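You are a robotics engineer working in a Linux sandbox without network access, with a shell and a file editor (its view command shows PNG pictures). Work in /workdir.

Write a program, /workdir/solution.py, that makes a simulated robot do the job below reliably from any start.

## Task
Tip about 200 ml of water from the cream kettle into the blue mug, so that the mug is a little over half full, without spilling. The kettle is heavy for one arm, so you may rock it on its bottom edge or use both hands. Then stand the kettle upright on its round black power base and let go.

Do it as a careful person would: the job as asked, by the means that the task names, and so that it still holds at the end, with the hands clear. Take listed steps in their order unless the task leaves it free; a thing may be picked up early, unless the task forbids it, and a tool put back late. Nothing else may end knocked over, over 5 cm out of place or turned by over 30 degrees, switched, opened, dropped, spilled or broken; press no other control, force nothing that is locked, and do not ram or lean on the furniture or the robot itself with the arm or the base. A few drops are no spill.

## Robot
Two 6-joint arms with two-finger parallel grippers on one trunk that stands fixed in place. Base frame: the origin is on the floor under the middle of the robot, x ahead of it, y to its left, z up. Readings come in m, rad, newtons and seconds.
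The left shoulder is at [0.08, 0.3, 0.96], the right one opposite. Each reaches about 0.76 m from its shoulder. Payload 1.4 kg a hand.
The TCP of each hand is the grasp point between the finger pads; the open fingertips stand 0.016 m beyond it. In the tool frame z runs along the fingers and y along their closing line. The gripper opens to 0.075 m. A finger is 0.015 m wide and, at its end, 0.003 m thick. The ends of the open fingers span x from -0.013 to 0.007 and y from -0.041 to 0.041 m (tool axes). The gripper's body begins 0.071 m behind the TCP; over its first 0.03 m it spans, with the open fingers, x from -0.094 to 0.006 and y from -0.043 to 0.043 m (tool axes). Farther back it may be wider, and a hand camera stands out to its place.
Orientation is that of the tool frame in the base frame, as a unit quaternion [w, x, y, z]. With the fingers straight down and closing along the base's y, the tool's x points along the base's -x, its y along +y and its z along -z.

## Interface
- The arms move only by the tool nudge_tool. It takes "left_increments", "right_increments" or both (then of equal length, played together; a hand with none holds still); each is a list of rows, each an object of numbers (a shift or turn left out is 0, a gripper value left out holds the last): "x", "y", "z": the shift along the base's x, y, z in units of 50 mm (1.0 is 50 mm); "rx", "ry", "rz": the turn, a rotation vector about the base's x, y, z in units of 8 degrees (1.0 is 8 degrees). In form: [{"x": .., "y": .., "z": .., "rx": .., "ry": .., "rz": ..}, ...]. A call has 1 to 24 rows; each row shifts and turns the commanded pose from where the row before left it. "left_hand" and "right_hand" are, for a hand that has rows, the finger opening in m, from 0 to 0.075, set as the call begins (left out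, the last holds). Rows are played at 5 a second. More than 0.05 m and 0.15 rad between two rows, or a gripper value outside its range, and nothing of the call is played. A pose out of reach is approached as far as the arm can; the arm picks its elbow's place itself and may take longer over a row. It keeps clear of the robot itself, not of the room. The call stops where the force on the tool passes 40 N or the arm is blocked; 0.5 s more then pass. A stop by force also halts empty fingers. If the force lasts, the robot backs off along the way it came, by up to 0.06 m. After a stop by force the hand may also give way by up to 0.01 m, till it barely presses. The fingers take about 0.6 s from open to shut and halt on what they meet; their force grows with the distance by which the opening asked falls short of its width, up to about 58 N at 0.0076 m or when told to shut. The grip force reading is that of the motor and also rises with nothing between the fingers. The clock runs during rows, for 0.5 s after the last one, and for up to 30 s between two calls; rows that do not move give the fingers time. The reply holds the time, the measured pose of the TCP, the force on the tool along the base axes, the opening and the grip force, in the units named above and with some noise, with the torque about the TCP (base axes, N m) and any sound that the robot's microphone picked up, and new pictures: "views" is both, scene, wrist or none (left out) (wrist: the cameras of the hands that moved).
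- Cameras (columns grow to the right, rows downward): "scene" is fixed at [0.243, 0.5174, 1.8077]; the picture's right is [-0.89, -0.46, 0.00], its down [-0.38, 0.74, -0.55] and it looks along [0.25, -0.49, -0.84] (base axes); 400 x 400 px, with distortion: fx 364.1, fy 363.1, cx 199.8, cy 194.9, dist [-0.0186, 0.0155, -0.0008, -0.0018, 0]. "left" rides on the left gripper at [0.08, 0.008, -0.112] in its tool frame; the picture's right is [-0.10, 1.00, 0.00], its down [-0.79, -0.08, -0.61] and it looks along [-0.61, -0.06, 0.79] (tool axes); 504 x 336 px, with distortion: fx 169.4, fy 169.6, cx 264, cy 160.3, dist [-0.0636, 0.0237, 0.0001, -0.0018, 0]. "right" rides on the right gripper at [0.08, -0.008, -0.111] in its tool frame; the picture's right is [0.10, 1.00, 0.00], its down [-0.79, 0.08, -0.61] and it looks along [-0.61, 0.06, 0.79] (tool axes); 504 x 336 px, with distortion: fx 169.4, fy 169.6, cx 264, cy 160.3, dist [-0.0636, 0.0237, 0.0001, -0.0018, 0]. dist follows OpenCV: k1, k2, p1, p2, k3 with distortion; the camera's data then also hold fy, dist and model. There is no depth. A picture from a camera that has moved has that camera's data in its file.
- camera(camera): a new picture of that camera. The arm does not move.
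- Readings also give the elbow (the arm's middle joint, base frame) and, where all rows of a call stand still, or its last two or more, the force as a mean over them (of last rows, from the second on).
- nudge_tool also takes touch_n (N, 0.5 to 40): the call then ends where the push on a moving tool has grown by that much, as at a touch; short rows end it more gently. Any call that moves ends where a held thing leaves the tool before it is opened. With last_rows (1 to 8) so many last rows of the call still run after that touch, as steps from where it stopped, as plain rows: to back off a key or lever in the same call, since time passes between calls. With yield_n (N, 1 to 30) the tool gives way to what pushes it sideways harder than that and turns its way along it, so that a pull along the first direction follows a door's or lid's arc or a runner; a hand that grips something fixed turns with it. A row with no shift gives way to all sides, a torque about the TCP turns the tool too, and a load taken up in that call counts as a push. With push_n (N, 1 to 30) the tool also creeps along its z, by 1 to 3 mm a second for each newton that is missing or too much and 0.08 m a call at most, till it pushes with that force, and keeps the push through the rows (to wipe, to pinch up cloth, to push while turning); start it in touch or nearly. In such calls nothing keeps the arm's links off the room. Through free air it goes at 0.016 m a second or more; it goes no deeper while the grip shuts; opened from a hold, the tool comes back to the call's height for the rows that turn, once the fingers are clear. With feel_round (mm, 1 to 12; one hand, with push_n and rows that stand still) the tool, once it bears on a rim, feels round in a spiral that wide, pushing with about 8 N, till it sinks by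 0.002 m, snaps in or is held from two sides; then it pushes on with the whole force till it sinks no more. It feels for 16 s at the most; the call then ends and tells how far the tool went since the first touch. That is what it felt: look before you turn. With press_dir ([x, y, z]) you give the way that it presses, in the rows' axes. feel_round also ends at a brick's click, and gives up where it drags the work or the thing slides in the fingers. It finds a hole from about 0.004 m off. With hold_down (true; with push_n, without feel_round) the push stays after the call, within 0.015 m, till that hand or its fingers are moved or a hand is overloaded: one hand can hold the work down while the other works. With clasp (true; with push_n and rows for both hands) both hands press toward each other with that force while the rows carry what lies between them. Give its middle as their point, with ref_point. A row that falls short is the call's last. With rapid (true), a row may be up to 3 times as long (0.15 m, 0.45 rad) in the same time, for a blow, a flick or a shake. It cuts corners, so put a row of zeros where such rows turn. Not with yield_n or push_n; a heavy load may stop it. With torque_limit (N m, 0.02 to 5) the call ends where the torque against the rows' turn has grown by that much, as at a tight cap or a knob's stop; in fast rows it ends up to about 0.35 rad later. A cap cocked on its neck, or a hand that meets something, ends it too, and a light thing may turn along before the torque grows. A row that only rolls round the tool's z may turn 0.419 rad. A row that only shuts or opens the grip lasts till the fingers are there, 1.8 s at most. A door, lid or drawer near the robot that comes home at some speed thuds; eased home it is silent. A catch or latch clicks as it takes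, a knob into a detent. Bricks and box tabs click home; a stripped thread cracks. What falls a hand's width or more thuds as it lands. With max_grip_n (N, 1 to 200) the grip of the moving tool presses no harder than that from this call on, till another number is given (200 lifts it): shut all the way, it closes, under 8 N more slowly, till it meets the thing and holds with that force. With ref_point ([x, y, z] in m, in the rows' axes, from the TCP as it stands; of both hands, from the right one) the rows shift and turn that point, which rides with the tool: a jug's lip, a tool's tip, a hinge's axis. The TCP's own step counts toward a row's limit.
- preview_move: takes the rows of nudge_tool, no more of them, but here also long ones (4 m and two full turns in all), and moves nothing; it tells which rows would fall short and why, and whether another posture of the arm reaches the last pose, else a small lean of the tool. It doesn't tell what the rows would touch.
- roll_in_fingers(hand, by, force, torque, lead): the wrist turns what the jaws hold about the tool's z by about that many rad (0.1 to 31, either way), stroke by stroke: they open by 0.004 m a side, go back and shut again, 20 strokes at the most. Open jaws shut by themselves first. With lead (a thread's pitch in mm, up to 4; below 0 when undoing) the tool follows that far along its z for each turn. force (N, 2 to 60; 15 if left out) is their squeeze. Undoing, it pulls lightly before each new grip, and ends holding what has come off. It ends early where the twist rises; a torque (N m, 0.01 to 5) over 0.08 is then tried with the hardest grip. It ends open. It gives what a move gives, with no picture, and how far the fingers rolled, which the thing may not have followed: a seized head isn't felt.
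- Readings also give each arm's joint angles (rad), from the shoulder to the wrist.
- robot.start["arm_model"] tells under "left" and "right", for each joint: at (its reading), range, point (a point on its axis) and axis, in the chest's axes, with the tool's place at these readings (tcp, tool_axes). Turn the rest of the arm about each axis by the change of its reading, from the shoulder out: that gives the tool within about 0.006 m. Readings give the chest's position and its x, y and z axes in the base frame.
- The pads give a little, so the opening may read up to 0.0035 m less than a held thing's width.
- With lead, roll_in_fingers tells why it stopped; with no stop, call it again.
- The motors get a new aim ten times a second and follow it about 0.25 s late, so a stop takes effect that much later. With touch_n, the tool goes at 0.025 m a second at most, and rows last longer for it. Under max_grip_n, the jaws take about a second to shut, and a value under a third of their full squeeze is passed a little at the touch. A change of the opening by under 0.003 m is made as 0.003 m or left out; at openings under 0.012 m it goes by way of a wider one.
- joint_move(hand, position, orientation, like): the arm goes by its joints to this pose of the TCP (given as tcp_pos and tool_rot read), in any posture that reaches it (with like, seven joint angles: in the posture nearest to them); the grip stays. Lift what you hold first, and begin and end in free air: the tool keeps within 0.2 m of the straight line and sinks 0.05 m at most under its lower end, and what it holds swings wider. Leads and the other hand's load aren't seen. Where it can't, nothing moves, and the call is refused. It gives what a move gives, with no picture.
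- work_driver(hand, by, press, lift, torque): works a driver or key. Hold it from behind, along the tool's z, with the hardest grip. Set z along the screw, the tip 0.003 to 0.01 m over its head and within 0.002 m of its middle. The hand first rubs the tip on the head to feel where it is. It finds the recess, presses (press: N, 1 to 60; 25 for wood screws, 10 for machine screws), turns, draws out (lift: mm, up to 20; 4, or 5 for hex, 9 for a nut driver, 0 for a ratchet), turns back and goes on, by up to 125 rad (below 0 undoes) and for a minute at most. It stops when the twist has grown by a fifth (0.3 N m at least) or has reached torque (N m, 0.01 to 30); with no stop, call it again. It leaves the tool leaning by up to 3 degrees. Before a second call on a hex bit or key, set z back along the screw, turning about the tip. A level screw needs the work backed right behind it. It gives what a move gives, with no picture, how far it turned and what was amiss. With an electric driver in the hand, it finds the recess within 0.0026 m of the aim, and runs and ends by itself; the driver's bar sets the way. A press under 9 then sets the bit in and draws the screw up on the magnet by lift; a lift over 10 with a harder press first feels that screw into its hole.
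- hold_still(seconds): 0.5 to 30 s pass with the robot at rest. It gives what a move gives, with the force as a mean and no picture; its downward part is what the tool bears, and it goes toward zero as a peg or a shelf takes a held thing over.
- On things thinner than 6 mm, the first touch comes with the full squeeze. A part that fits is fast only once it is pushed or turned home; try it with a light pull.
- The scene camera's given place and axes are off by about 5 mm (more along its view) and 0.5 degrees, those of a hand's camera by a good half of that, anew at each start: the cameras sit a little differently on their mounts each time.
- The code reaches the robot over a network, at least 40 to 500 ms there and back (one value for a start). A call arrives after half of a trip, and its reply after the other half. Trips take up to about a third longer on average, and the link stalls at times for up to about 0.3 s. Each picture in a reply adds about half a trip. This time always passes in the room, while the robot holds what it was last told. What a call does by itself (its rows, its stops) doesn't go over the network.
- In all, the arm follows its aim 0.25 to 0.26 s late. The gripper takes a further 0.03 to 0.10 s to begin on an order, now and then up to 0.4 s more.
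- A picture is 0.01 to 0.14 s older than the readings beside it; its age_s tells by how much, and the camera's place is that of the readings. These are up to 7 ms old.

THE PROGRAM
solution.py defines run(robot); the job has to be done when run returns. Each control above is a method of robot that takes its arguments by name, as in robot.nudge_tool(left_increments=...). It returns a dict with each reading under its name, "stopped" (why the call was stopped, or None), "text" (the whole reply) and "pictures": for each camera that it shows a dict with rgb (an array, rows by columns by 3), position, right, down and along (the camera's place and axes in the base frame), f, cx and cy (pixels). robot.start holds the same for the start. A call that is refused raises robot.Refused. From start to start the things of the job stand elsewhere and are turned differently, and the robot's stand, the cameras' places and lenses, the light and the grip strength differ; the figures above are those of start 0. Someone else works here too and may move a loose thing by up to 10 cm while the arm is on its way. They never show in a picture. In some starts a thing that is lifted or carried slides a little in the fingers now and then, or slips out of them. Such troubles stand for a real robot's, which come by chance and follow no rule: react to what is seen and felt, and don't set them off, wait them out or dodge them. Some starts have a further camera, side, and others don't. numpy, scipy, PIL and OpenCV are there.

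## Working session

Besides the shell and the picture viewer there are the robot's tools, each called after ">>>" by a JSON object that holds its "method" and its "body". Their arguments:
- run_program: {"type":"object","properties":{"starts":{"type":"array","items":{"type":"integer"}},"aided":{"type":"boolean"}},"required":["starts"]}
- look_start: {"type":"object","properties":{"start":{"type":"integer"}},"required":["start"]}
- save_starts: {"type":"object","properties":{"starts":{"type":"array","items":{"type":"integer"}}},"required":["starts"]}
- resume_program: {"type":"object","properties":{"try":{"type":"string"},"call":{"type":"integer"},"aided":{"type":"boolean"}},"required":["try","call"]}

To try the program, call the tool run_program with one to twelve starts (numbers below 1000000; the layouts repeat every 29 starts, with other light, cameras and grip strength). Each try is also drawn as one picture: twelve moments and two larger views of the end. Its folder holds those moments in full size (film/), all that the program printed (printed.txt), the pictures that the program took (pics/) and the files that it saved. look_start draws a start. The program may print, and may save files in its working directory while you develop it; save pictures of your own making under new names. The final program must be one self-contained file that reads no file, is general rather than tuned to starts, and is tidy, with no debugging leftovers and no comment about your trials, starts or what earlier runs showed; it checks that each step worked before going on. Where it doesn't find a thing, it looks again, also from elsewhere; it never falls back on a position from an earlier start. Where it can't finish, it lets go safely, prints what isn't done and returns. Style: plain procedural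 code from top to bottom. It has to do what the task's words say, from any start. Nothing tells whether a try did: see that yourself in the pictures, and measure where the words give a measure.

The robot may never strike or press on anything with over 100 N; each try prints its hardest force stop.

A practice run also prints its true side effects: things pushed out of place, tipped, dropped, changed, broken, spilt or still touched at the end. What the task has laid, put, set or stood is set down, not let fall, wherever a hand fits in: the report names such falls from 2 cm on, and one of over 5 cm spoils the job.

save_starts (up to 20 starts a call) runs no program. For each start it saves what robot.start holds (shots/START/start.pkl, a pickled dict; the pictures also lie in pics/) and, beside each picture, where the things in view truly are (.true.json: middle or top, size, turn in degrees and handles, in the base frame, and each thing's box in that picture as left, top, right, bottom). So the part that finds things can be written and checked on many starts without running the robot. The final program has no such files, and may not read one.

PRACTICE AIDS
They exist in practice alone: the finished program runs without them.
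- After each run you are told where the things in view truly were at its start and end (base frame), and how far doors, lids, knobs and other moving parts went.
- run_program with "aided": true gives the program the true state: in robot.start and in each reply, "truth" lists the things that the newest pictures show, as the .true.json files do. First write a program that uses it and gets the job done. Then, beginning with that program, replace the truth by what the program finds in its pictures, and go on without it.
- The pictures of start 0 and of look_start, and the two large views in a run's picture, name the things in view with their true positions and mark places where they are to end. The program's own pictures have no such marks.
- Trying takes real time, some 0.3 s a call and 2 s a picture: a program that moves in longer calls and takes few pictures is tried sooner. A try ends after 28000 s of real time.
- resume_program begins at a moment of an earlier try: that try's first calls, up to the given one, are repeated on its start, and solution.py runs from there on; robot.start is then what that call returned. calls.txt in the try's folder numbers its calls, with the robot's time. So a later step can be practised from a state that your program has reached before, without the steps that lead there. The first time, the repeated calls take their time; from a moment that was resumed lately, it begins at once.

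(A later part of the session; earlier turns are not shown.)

>>> {"method": "run_program", "body": {"starts": [79,69,46,56,40,49,43,64,58,60], "aided": true}}

```text
start 79: the program ran to its end; ended at 331 s after 221 calls; force stops 2, the hardest at 40 N; side effects: none; picture: runs/070_start79/film.png
truly, at the start (base frame, m): kettle middle [0.76, -0.063, 0.974], turned -90.0 degrees; mug middle [0.422, -0.005, 0.907], turned 83.0 degrees; kettle base middle [0.76, -0.032, 0.871], turned -90.0 degrees; ukulele a string middle [0.394, -0.377, 0.929], slid to -0.0 (shut 0.0, open 0.003); ukulele e string middle [0.405, -0.377, 0.929], slid to -0.0 (shut 0.0, open 0.003); ukulele a peg middle [0.362, -0.577, 0.898], turned to 0.0 degrees (shut -180.0, open 180.0); ukulele c string middle [0.417, -0.378, 0.929], slid to -0.0 (shut 0.0, open 0.003); ukulele g string middle [0.428, -0.378, 0.929], slid to -0.0 (shut 0.0, open 0.003); ukulele e peg middle [0.36, -0.613, 0.898], turned to 0.0 degrees (shut -180.0, open 180.0); ukulele g peg middle [0.446, -0.58, 0.898], turned to -0.0 degrees (shut -180.0, open 180.0); ukulele c peg middle [0.445, -0.616, 0.898], turned to -0.0 degrees (shut -180.0, open 180.0); ukulele middle [0.41, -0.391, 0.894], turned 178.0 degrees; foam windscreen middle [0.54, -0.58, 0.889]; hand microphone middle [0.39, -0.779, 0.884], turned 95.0 degrees; bench tuner power key middle [0.564, -0.346, 0.882], slid to -0.0 (shut 0.0, open 0.002); bench tuner middle [0.56, -0.3, 0.87], turned -90.0 degrees
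truly, at the end (base frame, m): kettle middle [0.737, -0.046, 0.974], turned -148.0 degrees; mug middle [0.422, -0.005, 0.907], turned 83.0 degrees; kettle base middle [0.768, -0.033, 0.871], turned -92.0 degrees; ukulele a string middle [0.394, -0.377, 0.929], slid to -0.0 (shut 0.0, open 0.003); ukulele e string middle [0.405, -0.377, 0.929], slid to -0.0 (shut 0.0, open 0.003); ukulele c string middle [0.417, -0.378, 0.929], slid to -0.0 (shut 0.0, open 0.003); ukulele g string middle [0.428, -0.378, 0.929], slid to -0.0 (shut 0.0, open 0.003); ukulele a peg middle [0.362, -0.577, 0.898], turned to 0.0 degrees (shut -180.0, open 180.0); ukulele e peg middle [0.36, -0.613, 0.898], turned to 0.0 degrees (shut -180.0, open 180.0); ukulele g peg middle [0.446, -0.58, 0.898], turned to -0.0 degrees (shut -180.0, open 180.0); ukulele c peg middle [0.445, -0.616, 0.898], turned to -0.0 degrees (shut -180.0, open 180.0); ukulele middle [0.41, -0.391, 0.894], turned 178.0 degrees; foam windscreen middle [0.54, -0.58, 0.889]; bench tuner power key middle [0.564, -0.346, 0.882], slid to -0.0 (shut 0.0, open 0.002); hand microphone middle [0.39, -0.779, 0.884], turned 95.0 degrees; bench tuner middle [0.56, -0.3, 0.87], turned -90.0 degrees
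truly, parts that move: ukulele a string slides from 0 (shut) to 3 (open) mm: -0 at the start, -0 to -0 on the way, -0 at the end; ukulele e string slides from 0 (shut) to 3 (open) mm: -0 at the start, -0 to -0 on the way, -0 at the end; ukulele a peg turns from -180 (shut) to 180 (open) degrees: 0 at the start, 0 to 0 on the way, 0 at the end; ukulele c string slides from 0 (shut) to 3 (open) mm: -0 at the start, -0 to -0 on the way, -0 at the end; ukulele g string slides from 0 (shut) to 3 (open) mm: -0 at the start, -0 to -0 on the way, -0 at the end; ukulele e peg turns from -180 (shut) to 180 (open) degrees: 0 at the start, 0 to 0 on the way, 0 at the end; ukulele g peg turns from -180 (shut) to 180 (open) degrees: -0 at the start, -0 to -0 on the way, -0 at the end; ukulele c peg turns from -180 (shut) to 180 (open) degrees: -0 at the start, -0 to -0 on the way, -0 at the end
The left arm stopped in row 22 (left hand): the arm was blocked; the commanded pose is now th
The left arm stopped in row 2 (left hand): the force on the tool passed its limit at 40 N (th
The left arm stopped in row 7 (left hand): the force on the tool passed its limit at 40 N (th
Done: the kettle is on its base, and the water is seen to stand 61 mm high in the mug.

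start 69: the program ran to its end; ended at 785 s after 457 calls; force stops 5, the hardest at 40 N; side effects: none; picture: runs/070_start69/film.png
truly, at the start (base frame, m): kettle middle [0.81, 0.087, 0.974], turned -90.0 degrees; mug middle [0.41, 0.196, 0.907], turned -120.0 degrees; kettle base middle [0.81, 0.118, 0.871], turned -90.0 degrees; ukulele a string middle [0.444, -0.227, 0.929], slid to -0.0 (shut 0.0, open 0.003); cleaning sponge middle [0.61, 0.18, 0.875]; ukulele a peg middle [0.412, -0.427, 0.898], turned to 0.0 degrees (shut -180.0, open 180.0); ukulele e string middle [0.455, -0.227, 0.929], slid to -0.0 (shut 0.0, open 0.003); ukulele c string middle [0.467, -0.228, 0.929], slid to -0.0 (shut 0.0, open 0.003); ukulele g string middle [0.478, -0.228, 0.929], slid to -0.0 (shut 0.0, open 0.003); ukulele e peg middle [0.41, -0.463, 0.898], turned to 0.0 degrees (shut -180.0, open 180.0); ukulele middle [0.46, -0.241, 0.894], turned 178.0 degrees; foam windscreen middle [0.59, -0.43, 0.889]; kettle switch middle [0.713, 0.063, 0.898], turned to 0.0 degrees (shut 0.0, open 14.0); bench tuner power key middle [0.614, -0.196, 0.882], slid to -0.0 (shut 0.0, open 0.002); hand microphone middle [0.44, -0.629, 0.884], turned 95.0 degrees; bench tuner middle [0.61, -0.15, 0.87], turned -90.0 degrees
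truly, at the end (base frame, m): kettle middle [0.832, 0.113, 0.974], turned -131.0 degrees; mug middle [0.419, 0.206, 0.907], turned -129.0 degrees; kettle base middle [0.854, 0.137, 0.871], turned -118.0 degrees; ukulele e peg middle [0.41, -0.463, 0.898], turned to 0.0 degrees (shut -180.0, open 180.0); ukulele a peg middle [0.412, -0.427, 0.898], turned to 0.0 degrees (shut -180.0, open 180.0); hand microphone middle [0.44, -0.629, 0.884], turned 95.0 degrees; ukulele a string middle [0.444, -0.227, 0.929], slid to -0.0 (shut 0.0, open 0.003); ukulele e string middle [0.455, -0.227, 0.929], slid to -0.0 (shut 0.0, open 0.003); ukulele c string middle [0.467, -0.228, 0.929], slid to -0.0 (shut 0.0, open 0.003); ukulele g string middle [0.478, -0.228, 0.929], slid to -0.0 (shut 0.0, open 0.003); hand microphone middle [0.54, -0.619, 0.884], turned 88.0 degrees; foam windscreen middle [0.59, -0.43, 0.889]
truly, parts that move: ukulele a string slides from 0 (shut) to 3 (open) mm: -0 at the start, -0 to -0 on the way, -0 at the end; ukulele a peg turns from -180 (shut) to 180 (open) degrees: 0 at the start, 0 to 0 on the way, 0 at the end; ukulele e string slides from 0 (shut) to 3 (open) mm: -0 at the start, -0 to -0 on the way, -0 at the end; ukulele c string slides from 0 (shut) to 3 (open) mm: -0 at the start, -0 to -0 on the way, -0 at the end; ukulele g string slides from 0 (shut) to 3 (open) mm: -0 at the start, -0 to -0 on the way, -0 at the end; ukulele e peg turns from -180 (shut) to 180 (open) degrees: 0 at the start, 0 to 0 on the way, 0 at the end; kettle switch turns from 0 (shut) to 14 (open) degrees: 0 at the start, 0 to 0 on the way, 0 at the end; bench tuner power key slides from 0 (shut) to 2 (open) mm: -0 at the start, -0 to -0 on the way, -0 at the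 end
The left arm stopped in row 6 (left hand): the held thing left the tool; the commanded pose i
The left arm stopped in row 3 (left hand): the force on the tool passed its limit at 40 N (th
The left arm stopped in row 3 (left hand): the force on the tool passed its limit at 40 N (th
The left arm stopped in row 17 (left hand): the arm was blocked; the commanded pose is now th
The left arm stopped in row 7 (left hand): the force on the tool passed its limit at 40 N (th
The left arm stopped in row 13 (left hand): the arm was blocked; the commanded pose is now th
The left arm stopped in row 12 (left hand): the arm was blocked; the commanded pose is now th
The left arm stopped in row 6 (left hand): the arm was blocked; the commanded pose is now the
The left arm stopped in row 4 (left hand): the arm was blocked (forearm on something outside)
The left arm stopped in row 5 (left hand): the force on the tool passed its limit at 40 N (th
The left arm stopped in row 12 (left hand): the arm was blocked (forearm on something outside
The left arm stopped in row 4 (left hand): the force on the tool passed its limit at 40 N (th
The left arm stopped in row 13 (left hand): the arm was blocked; the commanded pose is now th
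Done: the kettle is on its base, and the water is seen to stand 58 mm high in the mug.

start 46: the program ran to its end; ended at 425 s after 239 calls; force stops 0; side effects: none; picture: runs/070_start46/film.png
truly, at the start (base frame, m): kettle middle [0.76, -0.063, 0.974], turned -90.0 degrees; mug middle [0.447, -0.028, 0.907], turned 145.0 degrees; kettle base middle [0.76, -0.032, 0.871], turned -90.0 degrees; ukulele a string middle [0.394, -0.377, 0.929], slid to -0.0 (shut 0.0, open 0.003); ukulele e string middle [0.405, -0.377, 0.929], slid to -0.0 (shut 0.0, open 0.003); ukulele c string middle [0.417, -0.378, 0.929], slid to -0.0 (shut 0.0, open 0.003); ukulele g string middle [0.428, -0.378, 0.929], slid to -0.0 (shut 0.0, open 0.003); ukulele e peg middle [0.36, -0.613, 0.898], turned to 0.0 degrees (shut -180.0, open 180.0); ukulele middle [0.41, -0.391, 0.894], turned 178.0 degrees; foam windscreen middle [0.54, -0.58, 0.889]; hand microphone middle [0.39, -0.779, 0.884], turned 95.0 degrees; bench tuner power key middle [0.564, -0.346, 0.882], slid to -0.0 (shut 0.0, open 0.002); bench tuner middle [0.56, -0.3, 0.87], turned -90.0 degrees; cleaning sponge middle [0.56, 0.03, 0.875]; hand microphone middle [0.49, -0.769, 0.884], turned 88.0 degrees; parts scale tare key middle [0.64, -0.505, 0.884], slid to -0.0 (shut 0.0, open 0.002)
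truly, at the end (base frame, m): kettle middle [0.74, -0.055, 0.974], turned -146.0 degrees; mug middle [0.447, -0.028, 0.907], turned 145.0 degrees; kettle base middle [0.764, -0.035, 0.871], turned -91.0 degrees; ukulele a string middle [0.394, -0.377, 0.929], slid to -0.0 (shut 0.0, open 0.003); ukulele e string middle [0.405, -0.377, 0.929], slid to -0.0 (shut 0.0, open 0.003); ukulele c string middle [0.417, -0.378, 0.929], slid to -0.0 (shut 0.0, open 0.003); ukulele g string middle [0.428, -0.378, 0.929], slid to -0.0 (shut 0.0, open 0.003); ukulele a peg middle [0.362, -0.577, 0.898], turned to 0.0 degrees (shut -180.0, open 180.0); ukulele e peg middle [0.36, -0.613, 0.898], turned to 0.0 degrees (shut -180.0, open 180.0); ukulele middle [0.41, -0.391, 0.894], turned 178.0 degrees; foam windscreen middle [0.54, -0.58, 0.889]; bench tuner power key middle [0.564, -0.346, 0.882], slid to -0.0 (shut 0.0, open 0.002); hand microphone middle [0.39, -0.779, 0.884], turned 95.0 degrees; bench tuner middle [0.56, -0.3, 0.87], turned -90.0 degrees; metronome rod middle [0.641, -0.28, 0.99], turned to -0.0 degrees (shut -30.0, open 30.0); hand microphone middle [0.49, -0.769, 0.884], turned 88.0 degrees
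truly, parts that move: ukulele a string slides from 0 (shut) to 3 (open) mm: -0 at the start, -0 to -0 on the way, -0 at the end; ukulele e string slides from 0 (shut) to 3 (open) mm: -0 at the start, -0 to -0 on the way, -0 at the end; ukulele c string slides from 0 (shut) to 3 (open) mm: -0 at the start, -0 to -0 on the way, -0 at the end; ukulele g string slides from 0 (shut) to 3 (open) mm: -0 at the start, -0 to -0 on the way, -0 at the end; ukulele e peg turns from -180 (shut) to 180 (open) degrees: 0 at the start, 0 to 0 on the way, 0 at the end; bench tuner power key slides from 0 (shut) to 2 (open) mm: -0 at the start, -0 to -0 on the way, -0 at the end; parts scale tare key slides from 0 (shut) to 2 (open) mm: -0 at the start, -0 to -0 on the way, -0 at the end; metronome tempo knob turns from 0 (shut) to 270 (open) degrees: 135 at the start, 135 to 135 on the way, 135 at the end
The left arm stopped in row 24 (left hand): the arm was blocked; the commanded pose is now th
Done: the kettle is on its base, and the water is seen to stand 63 mm high in the mug.

start 56: the program ran to its end; ended at 470 s after 227 calls; force stops 0; side effects: none; picture: runs/070_start56/film.png
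truly, at the start (base frame, m): kettle middle [0.76, -0.063, 0.974], turned -90.0 degrees; mug middle [0.4, 0.041, 0.907], turned 154.0 degrees; kettle base middle [0.76, -0.032, 0.871], turned -90.0 degrees; ukulele a string middle [0.394, -0.377, 0.929], slid to -0.0 (shut 0.0, open 0.003); ukulele e string middle [0.405, -0.377, 0.929], slid to -0.0 (shut 0.0, open 0.003); ukulele c string middle [0.417, -0.378, 0.929], slid to -0.0 (shut 0.0, open 0.003); ukulele g string middle [0.428, -0.378, 0.929], slid to -0.0 (shut 0.0, open 0.003); ukulele e peg middle [0.36, -0.613, 0.898], turned to 0.0 degrees (shut -180.0, open 180.0); ukulele g peg middle [0.446, -0.58, 0.898], turned to -0.0 degrees (shut -180.0, open 180.0); ukulele c peg middle [0.445, -0.616, 0.898], turned to -0.0 degrees (shut -180.0, open 180.0); ukulele middle [0.41, -0.391, 0.894], turned 178.0 degrees; foam windscreen middle [0.54, -0.58, 0.889]; hand microphone middle [0.39, -0.779, 0.884], turned 95.0 degrees; bench tuner power key middle [0.564, -0.346, 0.882], slid to -0.0 (shut 0.0, open 0.002); bench tuner middle [0.56, -0.3, 0.87], turned -90.0 degrees; cleaning sponge middle [0.56, 0.03, 0.875]
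truly, at the end (base frame, m): kettle middle [0.74, -0.05, 0.974], turned -150.0 degrees; mug middle [0.4, 0.041, 0.907], turned 154.0 degrees; kettle base middle [0.762, -0.033, 0.871], turned -91.0 degrees; ukulele a string middle [0.394, -0.377, 0.929], slid to -0.0 (shut 0.0, open 0.003); ukulele e string middle [0.405, -0.377, 0.929], slid to -0.0 (shut 0.0, open 0.003); ukulele c string middle [0.417, -0.378, 0.929], slid to -0.0 (shut 0.0, open 0.003); ukulele g string middle [0.428, -0.378, 0.929], slid to -0.0 (shut 0.0, open 0.003); ukulele a peg middle [0.362, -0.577, 0.898], turned to 0.0 degrees (shut -180.0, open 180.0); ukulele e peg middle [0.36, -0.613, 0.898], turned to 0.0 degrees (shut -180.0, open 180.0); ukulele g peg middle [0.446, -0.58, 0.898], turned to -0.0 degrees (shut -180.0, open 180.0); ukulele c peg middle [0.445, -0.616, 0.898], turned to -0.0 degrees (shut -180.0, open 180.0); ukulele middle [0.41, -0.391, 0.894], turned 178.0 degrees; foam windscreen middle [0.54, -0.58, 0.889]; bench tuner power key middle [0.564, -0.346, 0.882], slid to -0.0 (shut 0.0, open 0.002); hand microphone middle [0.39, -0.779, 0.884], turned 95.0 degrees; bench tuner middle [0.56, -0.3, 0.87], turned -90.0 degrees
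truly, parts that move: ukulele a string slides from 0 (shut) to 3 (open) mm: -0 at the start, -0 to -0 on the way, -0 at the end; ukulele e string slides from 0 (shut) to 3 (open) mm: -0 at the start, -0 to -0 on the way, -0 at the end; ukulele c string slides from 0 (shut) to 3 (open) mm: -0 at the start, -0 to -0 on the way, -0 at the end; ukulele g string slides from 0 (shut) to 3 (open) mm: -0 at the start, -0 to -0 on the way, -0 at the end; ukulele e peg turns from -180 (shut) to 180 (open) degrees: 0 at the start, 0 to 0 on the way, 0 at the end; ukulele g peg turns from -180 (shut) to 180 (open) degrees: -0 at the start, -0 to -0 on the way, -0 at the end; ukulele c peg turns from -180 (shut) to 180 (open) degrees: -0 at the start, -0 to -0 on the way, -0 at the end; bench tuner power key slides from 0 (shut) to 2 (open) mm: -0 at the start, -0 to -0 on the way, -0 at the end
Done: the kettle is on its base, and the water is seen to stand 58 mm high in the mug.

start 40: the program ran to its end; ended at 584 s after 316 calls; force stops 0; side effects: none; picture: runs/070_start40/film.png
truly, at the start (base frame, m): kettle middle [0.81, 0.087, 0.974], turned -90.0 degrees; mug middle [0.41, 0.196, 0.907], turned -120.0 degrees; kettle base middle [0.81, 0.118, 0.871], turned -90.0 degrees; ukulele a string middle [0.444, -0.227, 0.929], slid to -0.0 (shut 0.0, open 0.003); cleaning sponge middle [0.61, 0.18, 0.875]; ukulele a peg middle [0.412, -0.427, 0.898], turned to 0.0 degrees (shut -180.0, open 180.0); ukulele e string middle [0.455, -0.227, 0.929], slid to -0.0 (shut 0.0, open 0.003); ukulele c string middle [0.467, -0.228, 0.929], slid to -0.0 (shut 0.0, open 0.003); ukulele g string middle [0.478, -0.228, 0.929], slid to -0.0 (shut 0.0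, open 0.003); ukulele e peg middle [0.41, -0.463, 0.898], turned to 0.0 degrees (shut -180.0, open 180.0); ukulele g peg middle [0.496, -0.43, 0.898], turned to -0.0 degrees (shut -180.0, open 180.0); ukulele middle [0.46, -0.241, 0.894], turned 178.0 degrees; ukulele c peg middle [0.495, -0.466, 0.898], turned to -0.0 degrees (shut -180.0, open 180.0); foam windscreen middle [0.59, -0.43, 0.889]; kettle switch middle [0.713, 0.063, 0.898], turned to 0.0 degrees (shut 0.0, open 14.0); bench tuner power key middle [0.614, -0.196, 0.882], slid to -0.0 (shut 0.0, open 0.002)
truly, at the end (base frame, m): kettle middle [0.788, 0.099, 0.974], turned -134.0 degrees; mug middle [0.41, 0.196, 0.907], turned -120.0 degrees; kettle base middle [0.811, 0.118, 0.871], turned -90.0 degrees; ukulele e peg middle [0.41, -0.463, 0.898], turned to 0.0 degrees (shut -180.0, open 180.0); ukulele a peg middle [0.412, -0.427, 0.898], turned to 0.0 degrees (shut -180.0, open 180.0); hand microphone middle [0.44, -0.629, 0.884], turned 95.0 degrees; ukulele a string middle [0.444, -0.227, 0.929], slid to -0.0 (shut 0.0, open 0.003); ukulele e string middle [0.455, -0.227, 0.929], slid to -0.0 (shut 0.0, open 0.003); ukulele c string middle [0.467, -0.228, 0.929], slid to -0.0 (shut 0.0, open 0.003); ukulele g string middle [0.478, -0.228, 0.929], slid to -0.0 (shut 0.0, open 0.003); hand microphone middle [0.54, -0.619, 0.884], turned 88.0 degrees; foam windscreen middle [0.59, -0.43, 0.889]
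truly, parts that move: ukulele a string slides from 0 (shut) to 3 (open) mm: -0 at the start, -0 to -0 on the way, -0 at the end; ukulele a peg turns from -180 (shut) to 180 (open) degrees: 0 at the start, 0 to 0 on the way, 0 at the end; ukulele e string slides from 0 (shut) to 3 (open) mm: -0 at the start, -0 to -0 on the way, -0 at the end; ukulele c string slides from 0 (shut) to 3 (open) mm: -0 at the start, -0 to -0 on the way, -0 at the end; ukulele g string slides from 0 (shut) to 3 (open) mm: -0 at the start, -0 to -0 on the way, -0 at the end; ukulele e peg turns from -180 (shut) to 180 (open) degrees: 0 at the start, 0 to 0 on the way, 0 at the end; ukulele g peg turns from -180 (shut) to 180 (open) degrees: -0 at the start, -0 to -0 on the way, -0 at the end; ukulele c peg turns from -180 (shut) to 180 (open) degrees: -0 at the start, -0 to -0 on the way, -0 at the end
The left arm stopped in row 8 (left hand): the held thing left the tool; the commanded pose i
Done: the kettle is on its base, and the water is seen to stand 62 mm high in the mug.

start 49: the program ran to its end; ended at 363 s after 212 calls; force stops 0; side effects: none; picture: runs/070_start49/film.png
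truly, at the start (base frame, m): kettle middle [0.76, -0.013, 0.974], turned -90.0 degrees; mug middle [0.427, 0.097, 0.907], turned -140.0 degrees; kettle base middle [0.76, 0.018, 0.871], turned -90.0 degrees; bench tuner power key middle [0.564, -0.296, 0.882], slid to -0.0 (shut 0.0, open 0.002); bench tuner middle [0.56, -0.25, 0.87], turned -90.0 degrees; ukulele g string middle [0.428, -0.328, 0.929], slid to -0.0 (shut 0.0, open 0.003); ukulele c string middle [0.417, -0.328, 0.929], slid to -0.0 (shut 0.0, open 0.003); ukulele e string middle [0.405, -0.327, 0.929], slid to -0.0 (shut 0.0, open 0.003); ukulele a string middle [0.394, -0.327, 0.929], slid to -0.0 (shut 0.0, open 0.003); ukulele middle [0.41, -0.341, 0.894], turned 178.0 degrees; metronome tempo knob middle [0.622, -0.26, 0.896], turned to 135.0 degrees (shut 0.0, open 270.0); metronome run knob middle [0.622, -0.2, 0.896], turned to 0.0 degrees (shut 0.0, open 90.0); metronome rod middle [0.641, -0.23, 0.99], turned to -0.0 degrees (shut -30.0, open 30.0); metronome middle [0.678, -0.23, 0.965], turned -90.0 degrees; parts scale tare key middle [0.64, -0.455, 0.884], slid to -0.0 (shut 0.0, open 0.002); foam windscreen middle [0.54, -0.53, 0.889]
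truly, at the end (base frame, m): kettle middle [0.739, 0.0, 0.974], turned -145.0 degrees; mug middle [0.427, 0.097, 0.907], turned -140.0 degrees; kettle base middle [0.76, 0.017, 0.871], turned -91.0 degrees; ukulele a peg middle [0.362, -0.527, 0.898], turned to 0.0 degrees (shut -180.0, open 180.0); ukulele a string middle [0.394, -0.327, 0.929], slid to -0.0 (shut 0.0, open 0.003); ukulele e peg middle [0.36, -0.563, 0.898], turned to 0.0 degrees (shut -180.0, open 180.0); ukulele e string middle [0.405, -0.327, 0.929], slid to -0.0 (shut 0.0, open 0.003); ukulele c string middle [0.417, -0.328, 0.929], slid to -0.0 (shut 0.0, open 0.003); ukulele g string middle [0.428, -0.328, 0.929], slid to -0.0 (shut 0.0, open 0.003); ukulele g peg middle [0.446, -0.53, 0.898], turned to -0.0 degrees (shut -180.0, open 180.0); ukulele c peg middle [0.445, -0.566, 0.898], turned to -0.0 degrees (shut -180.0, open 180.0); ukulele middle [0.41, -0.341, 0.894], turned 178.0 degrees; foam windscreen middle [0.54, -0.53, 0.889]; hand microphone middle [0.39, -0.729, 0.884], turned 95.0 degrees; hand microphone middle [0.49, -0.719, 0.884], turned 88.0 degrees; bench tuner power key middle [0.564, -0.296, 0.882], slid to -0.0 (shut 0.0, open 0.002)
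truly, parts that move: bench tuner power key slides from 0 (shut) to 2 (open) mm: -0 at the start, -0 to -0 on the way, -0 at the end; ukulele g string slides from 0 (shut) to 3 (open) mm: -0 at the start, -0 to -0 on the way, -0 at the end; ukulele c string slides from 0 (shut) to 3 (open) mm: -0 at the start, -0 to -0 on the way, -0 at the end; ukulele e string slides from 0 (shut) to 3 (open) mm: -0 at the start, -0 to -0 on the way, -0 at the end; ukulele a string slides from 0 (shut) to 3 (open) mm: -0 at the start, -0 to -0 on the way, -0 at the end; metronome tempo knob turns from 0 (shut) to 270 (open) degrees: 135 at the start, 135 to 135 on the way, 135 at the end; metronome run knob turns from 0 (shut) to 90 (open) degrees: 0 at the start, 0 to 0 on the way, 0 at the end; metronome rod turns from -30 (shut) to 30 (open) degrees: -0 at the start, -0 to -0 on the way, -0 at the end
Done: the kettle is on its base, and the water is seen to stand 60 mm high in the mug.

start 43: the program ran to its end; ended at 287 s after 176 calls; force stops 0; side effects: none; picture: runs/070_start43/film.png
truly, at the start (base frame, m): kettle middle [0.76, 0.037, 0.974], turned -90.0 degrees; mug middle [0.411, 0.117, 0.907], turned -51.0 degrees; kettle base middle [0.76, 0.068, 0.871], turned -90.0 degrees; ukulele g string middle [0.428, -0.278, 0.929], slid to -0.0 (shut 0.0, open 0.003); bench tuner power key middle [0.564, -0.246, 0.882], slid to -0.0 (shut 0.0, open 0.002); ukulele c string middle [0.417, -0.278, 0.929], slid to -0.0 (shut 0.0, open 0.003); ukulele e string middle [0.405, -0.277, 0.929], slid to -0.0 (shut 0.0, open 0.003); ukulele a string middle [0.394, -0.277, 0.929], slid to -0.0 (shut 0.0, open 0.003); bench tuner middle [0.56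, -0.2, 0.87], turned -90.0 degrees; metronome tempo knob middle [0.622, -0.21, 0.896], turned to 135.0 degrees (shut 0.0, open 270.0); ukulele middle [0.41, -0.291, 0.894], turned 178.0 degrees; foam windscreen middle [0.54, -0.48, 0.889]; ukulele g peg middle [0.446, -0.48, 0.898], turned to -0.0 degrees (shut -180.0, open 180.0); metronome run knob middle [0.622, -0.15, 0.896], turned to 0.0 degrees (shut 0.0, open 90.0); metronome rod middle [0.641, -0.18, 0.99], turned to -0.0 degrees (shut -30.0, open 30.0); ukulele c peg middle [0.445, -0.516, 0.898], turned to -0.0 degrees (shut -180.0, open 180.0)
truly, at the end (base frame, m): kettle middle [0.739, 0.049, 0.974], turned -143.0 degrees; mug middle [0.411, 0.117, 0.907], turned -51.0 degrees; kettle base middle [0.76, 0.068, 0.871], turned -90.0 degrees; ukulele a peg middle [0.362, -0.477, 0.898], turned to 0.0 degrees (shut -180.0, open 180.0); ukulele e peg middle [0.36, -0.513, 0.898], turned to 0.0 degrees (shut -180.0, open 180.0); ukulele g peg middle [0.446, -0.48, 0.898], turned to -0.0 degrees (shut -180.0, open 180.0); ukulele c peg middle [0.445, -0.516, 0.898], turned to -0.0 degrees (shut -180.0, open 180.0); ukulele a string middle [0.394, -0.277, 0.929], slid to -0.0 (shut 0.0, open 0.003); ukulele e string middle [0.405, -0.277, 0.929], slid to -0.0 (shut 0.0, open 0.003); ukulele c string middle [0.417, -0.278, 0.929], slid to -0.0 (shut 0.0, open 0.003); ukulele g string middle [0.428, -0.278, 0.929], slid to -0.0 (shut 0.0, open 0.003); hand microphone middle [0.39, -0.679, 0.884], turned 95.0 degrees; foam windscreen middle [0.54, -0.48, 0.889]; hand microphone middle [0.49, -0.669, 0.884], turned 88.0 degrees; ukulele middle [0.41, -0.291, 0.894], turned 178.0 degrees; bench tuner power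 key middle [0.564, -0.246, 0.882], slid to -0.0 (shut 0.0, open 0.002)
truly, parts that move: ukulele g string slides from 0 (shut) to 3 (open) mm: -0 at the start, -0 to -0 on the way, -0 at the end; bench tuner power key slides from 0 (shut) to 2 (open) mm: -0 at the start, -0 to -0 on the way, -0 at the end; ukulele c string slides from 0 (shut) to 3 (open) mm: -0 at the start, -0 to -0 on the way, -0 at the end; ukulele e string slides from 0 (shut) to 3 (open) mm: -0 at the start, -0 to -0 on the way, -0 at the end; ukulele a string slides from 0 (shut) to 3 (open) mm: -0 at the start, -0 to -0 on the way, -0 at the end; metronome tempo knob turns from 0 (shut) to 270 (open) degrees: 135 at the start, 135 to 135 on the way, 135 at the end; ukulele g peg turns from -180 (shut) to 180 (open) degrees: -0 at the start, -0 to -0 on the way, -0 at the end; metronome run knob turns from 0 (shut) to 90 (open) degrees: 0 at the start, 0 to 0 on the way, 0 at the end
Done: the kettle is on its base, and the water is seen to stand 60 mm high in the mug.

start 64: the program ran to its end; ended at 331 s after 186 calls; force stops 0; side effects: none; picture: runs/070_start64/film.png
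truly, at the start (base frame, m): kettle middle [0.76, 0.087, 0.974], turned -90.0 degrees; mug middle [0.382, 0.188, 0.907], turned 48.0 degrees; kettle base middle [0.76, 0.118, 0.871], turned -90.0 degrees; ukulele a string middle [0.394, -0.227, 0.929], slid to -0.0 (shut 0.0, open 0.003); ukulele e string middle [0.405, -0.227, 0.929], slid to -0.0 (shut 0.0, open 0.003); ukulele c string middle [0.417, -0.228, 0.929], slid to -0.0 (shut 0.0, open 0.003); ukulele a peg middle [0.362, -0.427, 0.898], turned to 0.0 degrees (shut -180.0, open 180.0); ukulele g string middle [0.428, -0.228, 0.929], slid to -0.0 (shut 0.0, open 0.003); ukulele e peg middle [0.36, -0.463, 0.898], turned to 0.0 degrees (shut -180.0, open 180.0); ukulele g peg middle [0.446, -0.43, 0.898], turned to -0.0 degrees (shut -180.0, open 180.0); cleaning sponge middle [0.56, 0.18, 0.875]; ukulele middle [0.41, -0.241, 0.894], turned 178.0 degrees; ukulele c peg middle [0.445, -0.466, 0.898], turned to -0.0 degrees (shut -180.0, open 180.0); foam windscreen middle [0.54, -0.43, 0.889]; bench tuner power key middle [0.564, -0.196, 0.882], slid to -0.0 (shut 0.0, open 0.002); bench tuner middle [0.56, -0.15, 0.87], turned -90.0 degrees
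truly, at the end (base frame, m): kettle middle [0.743, 0.099, 0.974], turned -137.0 degrees; mug middle [0.382, 0.188, 0.907], turned 48.0 degrees; kettle base middle [0.761, 0.119, 0.871], turned -90.0 degrees; ukulele e peg middle [0.36, -0.463, 0.898], turned to 0.0 degrees (shut -180.0, open 180.0); ukulele a peg middle [0.362, -0.427, 0.898], turned to 0.0 degrees (shut -180.0, open 180.0); ukulele c peg middle [0.445, -0.466, 0.898], turned to -0.0 degrees (shut -180.0, open 180.0); ukulele g peg middle [0.446, -0.43, 0.898], turned to -0.0 degrees (shut -180.0, open 180.0); hand microphone middle [0.39, -0.629, 0.884], turned 95.0 degrees; ukulele a string middle [0.394, -0.227, 0.929], slid to -0.0 (shut 0.0, open 0.003); ukulele e string middle [0.405, -0.227, 0.929], slid to -0.0 (shut 0.0, open 0.003); ukulele c string middle [0.417, -0.228, 0.929], slid to -0.0 (shut 0.0, open 0.003); ukulele g string middle [0.428, -0.228, 0.929], slid to -0.0 (shut 0.0, open 0.003); hand microphone middle [0.49, -0.619, 0.884], turned 88.0 degrees; foam windscreen middle [0.54, -0.43, 0.889]; ukulele middle [0.41, -0.241, 0.894], turned 178.0 degrees
truly, parts that move: ukulele a string slides from 0 (shut) to 3 (open) mm: -0 at the start, -0 to -0 on the way, -0 at the end; ukulele e string slides from 0 (shut) to 3 (open) mm: -0 at the start, -0 to -0 on the way, -0 at the end; ukulele c string slides from 0 (shut) to 3 (open) mm: -0 at the start, -0 to -0 on the way, -0 at the end; ukulele a peg turns from -180 (shut) to 180 (open) degrees: 0 at the start, 0 to 0 on the way, 0 at the end; ukulele g string slides from 0 (shut) to 3 (open) mm: -0 at the start, -0 to -0 on the way, -0 at the end; ukulele e peg turns from -180 (shut) to 180 (open) degrees: 0 at the start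, 0 to 0 on the way, 0 at the end; ukulele g peg turns from -180 (shut) to 180 (open) degrees: -0 at the start, -0 to -0 on the way, -0 at the end; ukulele c peg turns from -180 (shut) to 180 (open) degrees: -0 at the start, -0 to -0 on the way, -0 at the end
Done: the kettle is on its base, and the water is reckoned to stand 57 mm high in the mug.

start 58: the program ran to its end; ended at 274 s after 192 calls; force stops 0; side effects: none; picture: runs/070_start58/film.png
truly, at the start (base frame, m): kettle middle [0.794, 0.139, 0.974], turned -45.0 degrees; mug middle [0.434, -0.067, 0.907], turned -178.0 degrees; kettle base middle [0.772, 0.161, 0.871], turned -45.0 degrees; ukulele middle [0.779, -0.339, 0.894], turned -137.0 degrees; cleaning sponge middle [0.587, 0.064, 0.875]; tap head middle [0.585, 0.585, 1.009], turned to 0.0 degrees (shut 0.0, open 85.0); ukulele a string middle [0.757, -0.342, 0.929], slid to -0.0 (shut 0.0, open 0.003); ukulele e string middle [0.765, -0.334, 0.929], slid to -0.0 (shut 0.0, open 0.003); ukulele c string middle [0.774, -0.326, 0.929], slid to -0.0 (shut 0.0, open 0.003); ukulele g string middle [0.782, -0.318, 0.929], slid to -0.0 (shut 0.0, open 0.003); plug middle [0.511, 0.68, 0.886], turned -45.0 degrees; kettle switch middle [0.743, 0.054, 0.898], turned to 0.0 degrees (shut 0.0, open 14.0); picks drawer middle [0.748, -0.171, 0.66], slid to 0.0 (shut 0.0, open 0.35); bench tuner middle [0.82, -0.17, 0.87], turned -45.0 degrees; kettle lid middle [0.775, 0.159, 1.075], turned to -0.0 degrees (shut 0.0, open 82.0)
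truly, at the end (base frame, m): kettle middle [0.754, 0.14, 0.974], turned -133.0 degrees; mug middle [0.434, -0.067, 0.907], turned -178.0 degrees; kettle base middle [0.772, 0.161, 0.871], turned -45.0 degrees; tap head middle [0.585, 0.585, 1.009], turned to 0.0 degrees (shut 0.0, open 85.0); plug middle [0.511, 0.68, 0.886], turned -45.0 degrees; room light switch rocker middle [0.414, 0.838, 1.243], turned to 7.0 degrees (shut -7.0, open 7.0)
truly, parts that move: tap head turns from 0 (shut) to 85 (open) degrees: 0 at the start, 0 to 0 on the way, 0 at the end; ukulele a string slides from 0 (shut) to 3 (open) mm: -0 at the start, -0 to -0 on the way, -0 at the end; ukulele e string slides from 0 (shut) to 3 (open) mm: -0 at the start, -0 to -0 on the way, -0 at the end; ukulele c string slides from 0 (shut) to 3 (open) mm: -0 at the start, -0 to -0 on the way, -0 at the end; ukulele g string slides from 0 (shut) to 3 (open) mm: -0 at the start, -0 to -0 on the way, -0 at the end; kettle switch turns from 0 (shut) to 14 (open) degrees: 0 at the start, 0 to 0 on the way, -0 at the end; picks drawer slides from 0 (shut) to 350 (open) mm: 0 at the start, 0 to 0 on the way, 0 at the end; kettle lid turns from 0 (shut) to 82 (open) degrees: -0 at the start, -0 to 0.5 on the way, -0 at the end
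Done: the kettle is on its base, and the water is seen to stand 63 mm high in the mug.

start 60: the program ran to its end; ended at 395 s after 240 calls; force stops 0; side effects: none; picture: runs/070_start60/film.png
truly, at the start (base frame, m): kettle middle [0.794, 0.068, 0.974], turned -45.0 degrees; mug middle [0.451, -0.103, 0.907], turned 45.0 degrees; kettle base middle [0.772, 0.091, 0.871], turned -45.0 degrees; ukulele middle [0.779, -0.41, 0.894], turned -137.0 degrees; cleaning sponge middle [0.587, -0.007, 0.875]; plug middle [0.511, 0.61, 0.886], turned -45.0 degrees; tap head middle [0.585, 0.514, 1.009], turned to 0.0 degrees (shut 0.0, open 85.0); ukulele a string middle [0.757, -0.412, 0.929], slid to -0.0 (shut 0.0, open 0.003); ukulele e string middle [0.765, -0.404, 0.929], slid to -0.0 (shut 0.0, open 0.003); ukulele c string middle [0.774, -0.397, 0.929], slid to -0.0 (shut 0.0, open 0.003); ukulele g string middle [0.782, -0.389, 0.929], slid to -0.0 (shut 0.0, open 0.003); picks drawer middle [0.748, -0.242, 0.66], slid to 0.0 (shut 0.0, open 0.35); bench tuner middle [0.82, -0.24, 0.87], turned -45.0 degrees; kettle switch middle [0.743, -0.017, 0.898], turned to 0.0 degrees (shut 0.0, open 14.0)
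truly, at the end (base frame, m): kettle middle [0.749, 0.075, 0.974], turned -140.0 degrees; mug middle [0.451, -0.103, 0.907], turned 45.0 degrees; kettle base middle [0.774, 0.091, 0.871], turned -46.0 degrees; tap head middle [0.585, 0.514, 1.009], turned to 0.0 degrees (shut 0.0, open 85.0); room light switch rocker middle [0.414, 0.768, 1.243], turned to 7.0 degrees (shut -7.0, open 7.0); plug middle [0.511, 0.61, 0.886], turned -45.0 degrees
truly, parts that move: tap head turns from 0 (shut) to 85 (open) degrees: 0 at the start, 0 to 0 on the way, 0 at the end; ukulele a string slides from 0 (shut) to 3 (open) mm: -0 at the start, -0 to -0 on the way, -0 at the end; ukulele e string slides from 0 (shut) to 3 (open) mm: -0 at the start, -0 to -0 on the way, -0 at the end; ukulele c string slides from 0 (shut) to 3 (open) mm: -0 at the start, -0 to -0 on the way, -0 at the end; ukulele g string slides from 0 (shut) to 3 (open) mm: -0 at the start, -0 to -0 on the way, -0 at the end; picks drawer slides from 0 (shut) to 350 (open) mm: 0 at the start, 0 to 0 on the way, 0 at the end; kettle switch turns from 0 (shut) to 14 (open) degrees: 0 at the start, 0 to 0 on the way, 0 at the end; room light switch rocker turns from -7 (shut) to 7 (open) degrees: 7 at the start, 7 to 7 on the way, 7 at the end
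The left arm stopped in row 14 (left hand): the arm was blocked; the commanded pose is now th
Done: the kettle is on its base, and the water is seen to stand 57 mm high in the mug.
```

```bash
cd /workdir; grep -v "fit.*standing_\|fit.*tipped\|^pour\|fit.*bare_\|fit.*fingers" runs/070_start69/log.txt | cut -c1-190 | head -120
```

```text
knob spare 4 turn -16 #19 t42 e[1 2 3] r[0 -1 -0] w22.0 lag9 F[0 -0 2] K[0.810 0.118] y-90 t0 B[0.810 0.118] y-90
turned #20 t45 e[-1 -2 3] r[-0 -1 -1] w20.9 lag10 F[-9 1 -1] K[0.806 0.114] y-102 t0 B[0.810 0.118] y-90
knob spare 3 turn -16 #37 t84 e[0 3 4] r[-0 -1 0] w22.3 lag10 F[-1 0 1] K[0.806 0.114] y-103 t0 B[0.810 0.118] y-90
turned #38 t86 e[0 0 0] r[0 0 0] w0.0 lag0 F[4 -1 0] K[0.815 0.114] y-108 t0 B[0.811 0.118] y-90
knob spare -7 turn -16 #55 t126 e[1 3 4] r[-0 -1 1] w0.0 lag10 F[-3 0 1] K[0.817 0.117] y-112 t0 B[0.811 0.118] y-91
knob spare -11 turn -16 #72 t167 e[1 0 5] r[-0 -2 0] w0.0 lag7 F[-4 -0 1] K[0.818 0.119] y-113 t0 B[0.812 0.118] y-91
knob spare -12 turn -16 #92 t212 e[-1 -2 3] r[-0 -0 -1] w0.0 lag7 F[0 -1 1] K[0.817 0.119] y-113 t0 B[0.812 0.118] y-91
knob spare -12 turn -16 #112 t256 e[2 1 5] r[-1 -2 -0] w0.0 lag7 F[25 -7 14] K[0.848 0.118] y-112 t16 B[0.814 0.119] y-92
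knob spare -51 turn 9 #141 t298 e[-1 -2 7] r[0 -0 4] w0.0 lag10 F[28 -6 9] K[0.859 0.136] y-144 t0 B[0.854 0.136] y-117
knob spare -53 turn 10 #161 t337 e[3 1 -12] r[-0 2 0] w0.0 lag19 F[18 -3 5] K[0.859 0.135] y-143 t0 B[0.854 0.135] y-117
handle #217 t449 e[2 -3 -9] r[0 0 1] w22.3 lag4 F[24 -4 3] K[0.856 0.134] y-144 t0 B[0.854 0.135] y-117
  fit28 kettle_al le[-1.0 1.5 -2.8 0.8 2.9 1.0]q0.71/0.31 d[-3 -0 -26 0 0]
  shut [  1.  -3. -13.] [0.7 0.3 2.3] 0.0223
handle #225 t460 e[3 2 -2] r[0 1 2] w22.3 lag8 F[23 -4 1] K[0.854 0.133] y-144 t0 B[0.854 0.135] y-117
  fit29 kettle_al le[-1.1 1.7 -3.0 0.9 3.0 0.9]q0.69/0.32 d[-1 1 0 0 0]
  shut [ 2. -1. -3.] [0.8 0.6 1.5] 0.0223
  fit30 kettle_in le[-1.1 1.7 -3.0 0.9 3.0 0.9]q0.79/0.30 d[-0 -1 3 19 -13 11]
  grasp [ 2. -0. -6.] [-0.3  1.3  0.9] 0.0223
  fit31 resting_k scq0.83/0.63 d[-2 3 26 -6 -2 -1 2]
down (array([0.001, 0.006]), np.float64(0.006814472392074503)) #236 t480 e[3 3 0] r[0 -1 0] w22.3 lag6 F[19 -4 9] K[0.853 0.140] y-132 t0 B[0.854 0.136] y-117
    true [48.1 0.1 0.1] true-held [-4 4 -3][1.5 1.0 0.7] toe [-8 3 -3] toe on base [83 4 -0]
  fit32 resting_k scq0.82/0.65 d[0 0 -2 -6 -2 0 -0]
handle #313 t614 e[1 3 -4] r[0 1 1] w22.9 lag6 F[-2 1 -0] K[0.858 0.134] y-127 t0 B[0.854 0.136] y-117
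  fit41 kettle_al le[-1.0 0.3 -0.5 -0.4 3.1 1.2]q0.72/0.37 d[-1 -0 -17 0 0]
  shut [ 0. 10. -7.] [0.8 0.1 1.9] 0.0229
handle #318 t622 e[1 2 -4] r[0 0 0] w22.9 lag7 F[-0 1 -0] K[0.857 0.132] y-127 t0 B[0.854 0.136] y-117
  fit42 kettle_al le[-0.9 0.3 -0.4 -0.4 3.2 1.2]q0.74/0.36 d[-1 -1 -10 0 0]
  shut [ 0. 10. -5.] [ 0.3 -0.1  0.9] 0.0229
handle #324 t631 e[1 3 1] r[0 -0 1] w22.9 lag8 F[-4 2 -0] K[0.855 0.130] y-127 t0 B[0.854 0.136] y-117
  fit43 kettle_al le[-0.9 0.3 -0.4 -0.4 3.2 1.2]q0.67/0.35 d[-1 -1 4 0 0]
  shut [ 1. 11. -1.] [-0.3 -0.4  0.4] 0.0229
  fit44 kettle_in le[-0.9 0.3 -0.4 -0.4 3.2 1.2]q0.75/0.35 d[-0 -2 -0 -15 -18 -18]
  grasp [ 1. 13.  0.] [0.6 0.7 1.4] 0.0229
walked #330 t643 e[12 13 -5] r[2 -3 3] w22.9 lag79 F[-8 2 -12] K[0.788 0.114] y-154 t20 B[0.854 0.136] y-117
    true [26.6 19.6 -1.2] true-held [-5 -6 -6][0.0 0.7 -1.5] toe [-5 -11 -5] toe on base [-28 8 -3]
  fit45 kettle_in le[-0.9 0.3 -0.4 -0.4 3.2 1.2]q0.67/0.36 d[-1 -0 -0 -5 5 -23]
  grasp [ 1. 14.  0.] [0.9 0.4 2.7] 0.0229
lifted #334 t653 e[-1 -0 -4] r[0 1 -0] w22.9 lag62 F[5 0 -6] K[0.422 0.146] y-164 t37 B[0.854 0.136] y-117
    true [15.3 37.2 2.1] true-held [-11 -1 -8][1.6 1.8 1.4] toe [-16 -1 -5] toe on base [-416 128 260]
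  fit46 kettle_in le[-0.9 0.3 -0.4 -0.4 3.2 1.2]q0.68/0.36 d[0 0 -0 28 25 20]
  grasp [ 1. 13.  0.] [-0.7 -1.   1.6] 0.0229
  fit96 kettle_in le[-0.9 0.3 -0.4 -0.4 3.2 1.2]q0.77/0.37 d[0 -1 0 12 -13 16]
  grasp [ 1. 14.  0.] [-1.4 -0.2  0.7] 0.0229
landed #440 t750 e[3 3 2] r[0 -2 1] w22.9 lag51 F[2 -0 -3] K[0.810 0.122] y-155 t21 B[0.854 0.136] y-117
    true [24.5 21.5 0.3] true-held [-8 -6 -7][0.3 1.1 0.5] toe [-12 -6 -5] toe on base [-10 6 -2]
  fit99 resting_k scq0.82/0.69 d[-3 1 18 -6 -1 -3 -0]
down (array([0.002, 0.006]), np.float64(0.006522727247573198)) #444 t758 e[2 5 -0] r[-1 -1 1] w22.9 lag9 F[-2 1 0] K[0.856 0.141] y-132 t0 B[0.854 0.137] y-118
    true [48.3 0.0 -0.3] true-held [-6 -1 -0][1.1 0.1 0.7] toe [-8 0 -0] toe on base [84 2 0]
  fit100 kettle_in le[-0.9 0.3 -0.4 -0.4 3.2 1.2]q0.76/0.38 d[-0 1 -0 38 -5 17]
  grasp [ 1. 13.  0.] [-3.6  0.1 -0.3] 0.0229
  fit101 resting_k scq0.83/0.68 d[-3 0 25 -5 1 -0 0]
down (array([-0.   ,  0.002]), np.float64(0.005343443986688781)) #450 t768 e[3 8 0] r[-0 -1 1] w22.9 lag11 F[0 2 -0] K[0.853 0.137] y-131 t0 B[0.854 0.137] y-118
    true [48.9 0.1 0.1] true-held [-5 -1 -2][0.9 0.4 0.8] toe [-7 -1 -2] toe on base [79 1 -0]
  fit102 resting_k scq0.75/1.00 d[-0 0 5 -5 2 -0 -0]
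```

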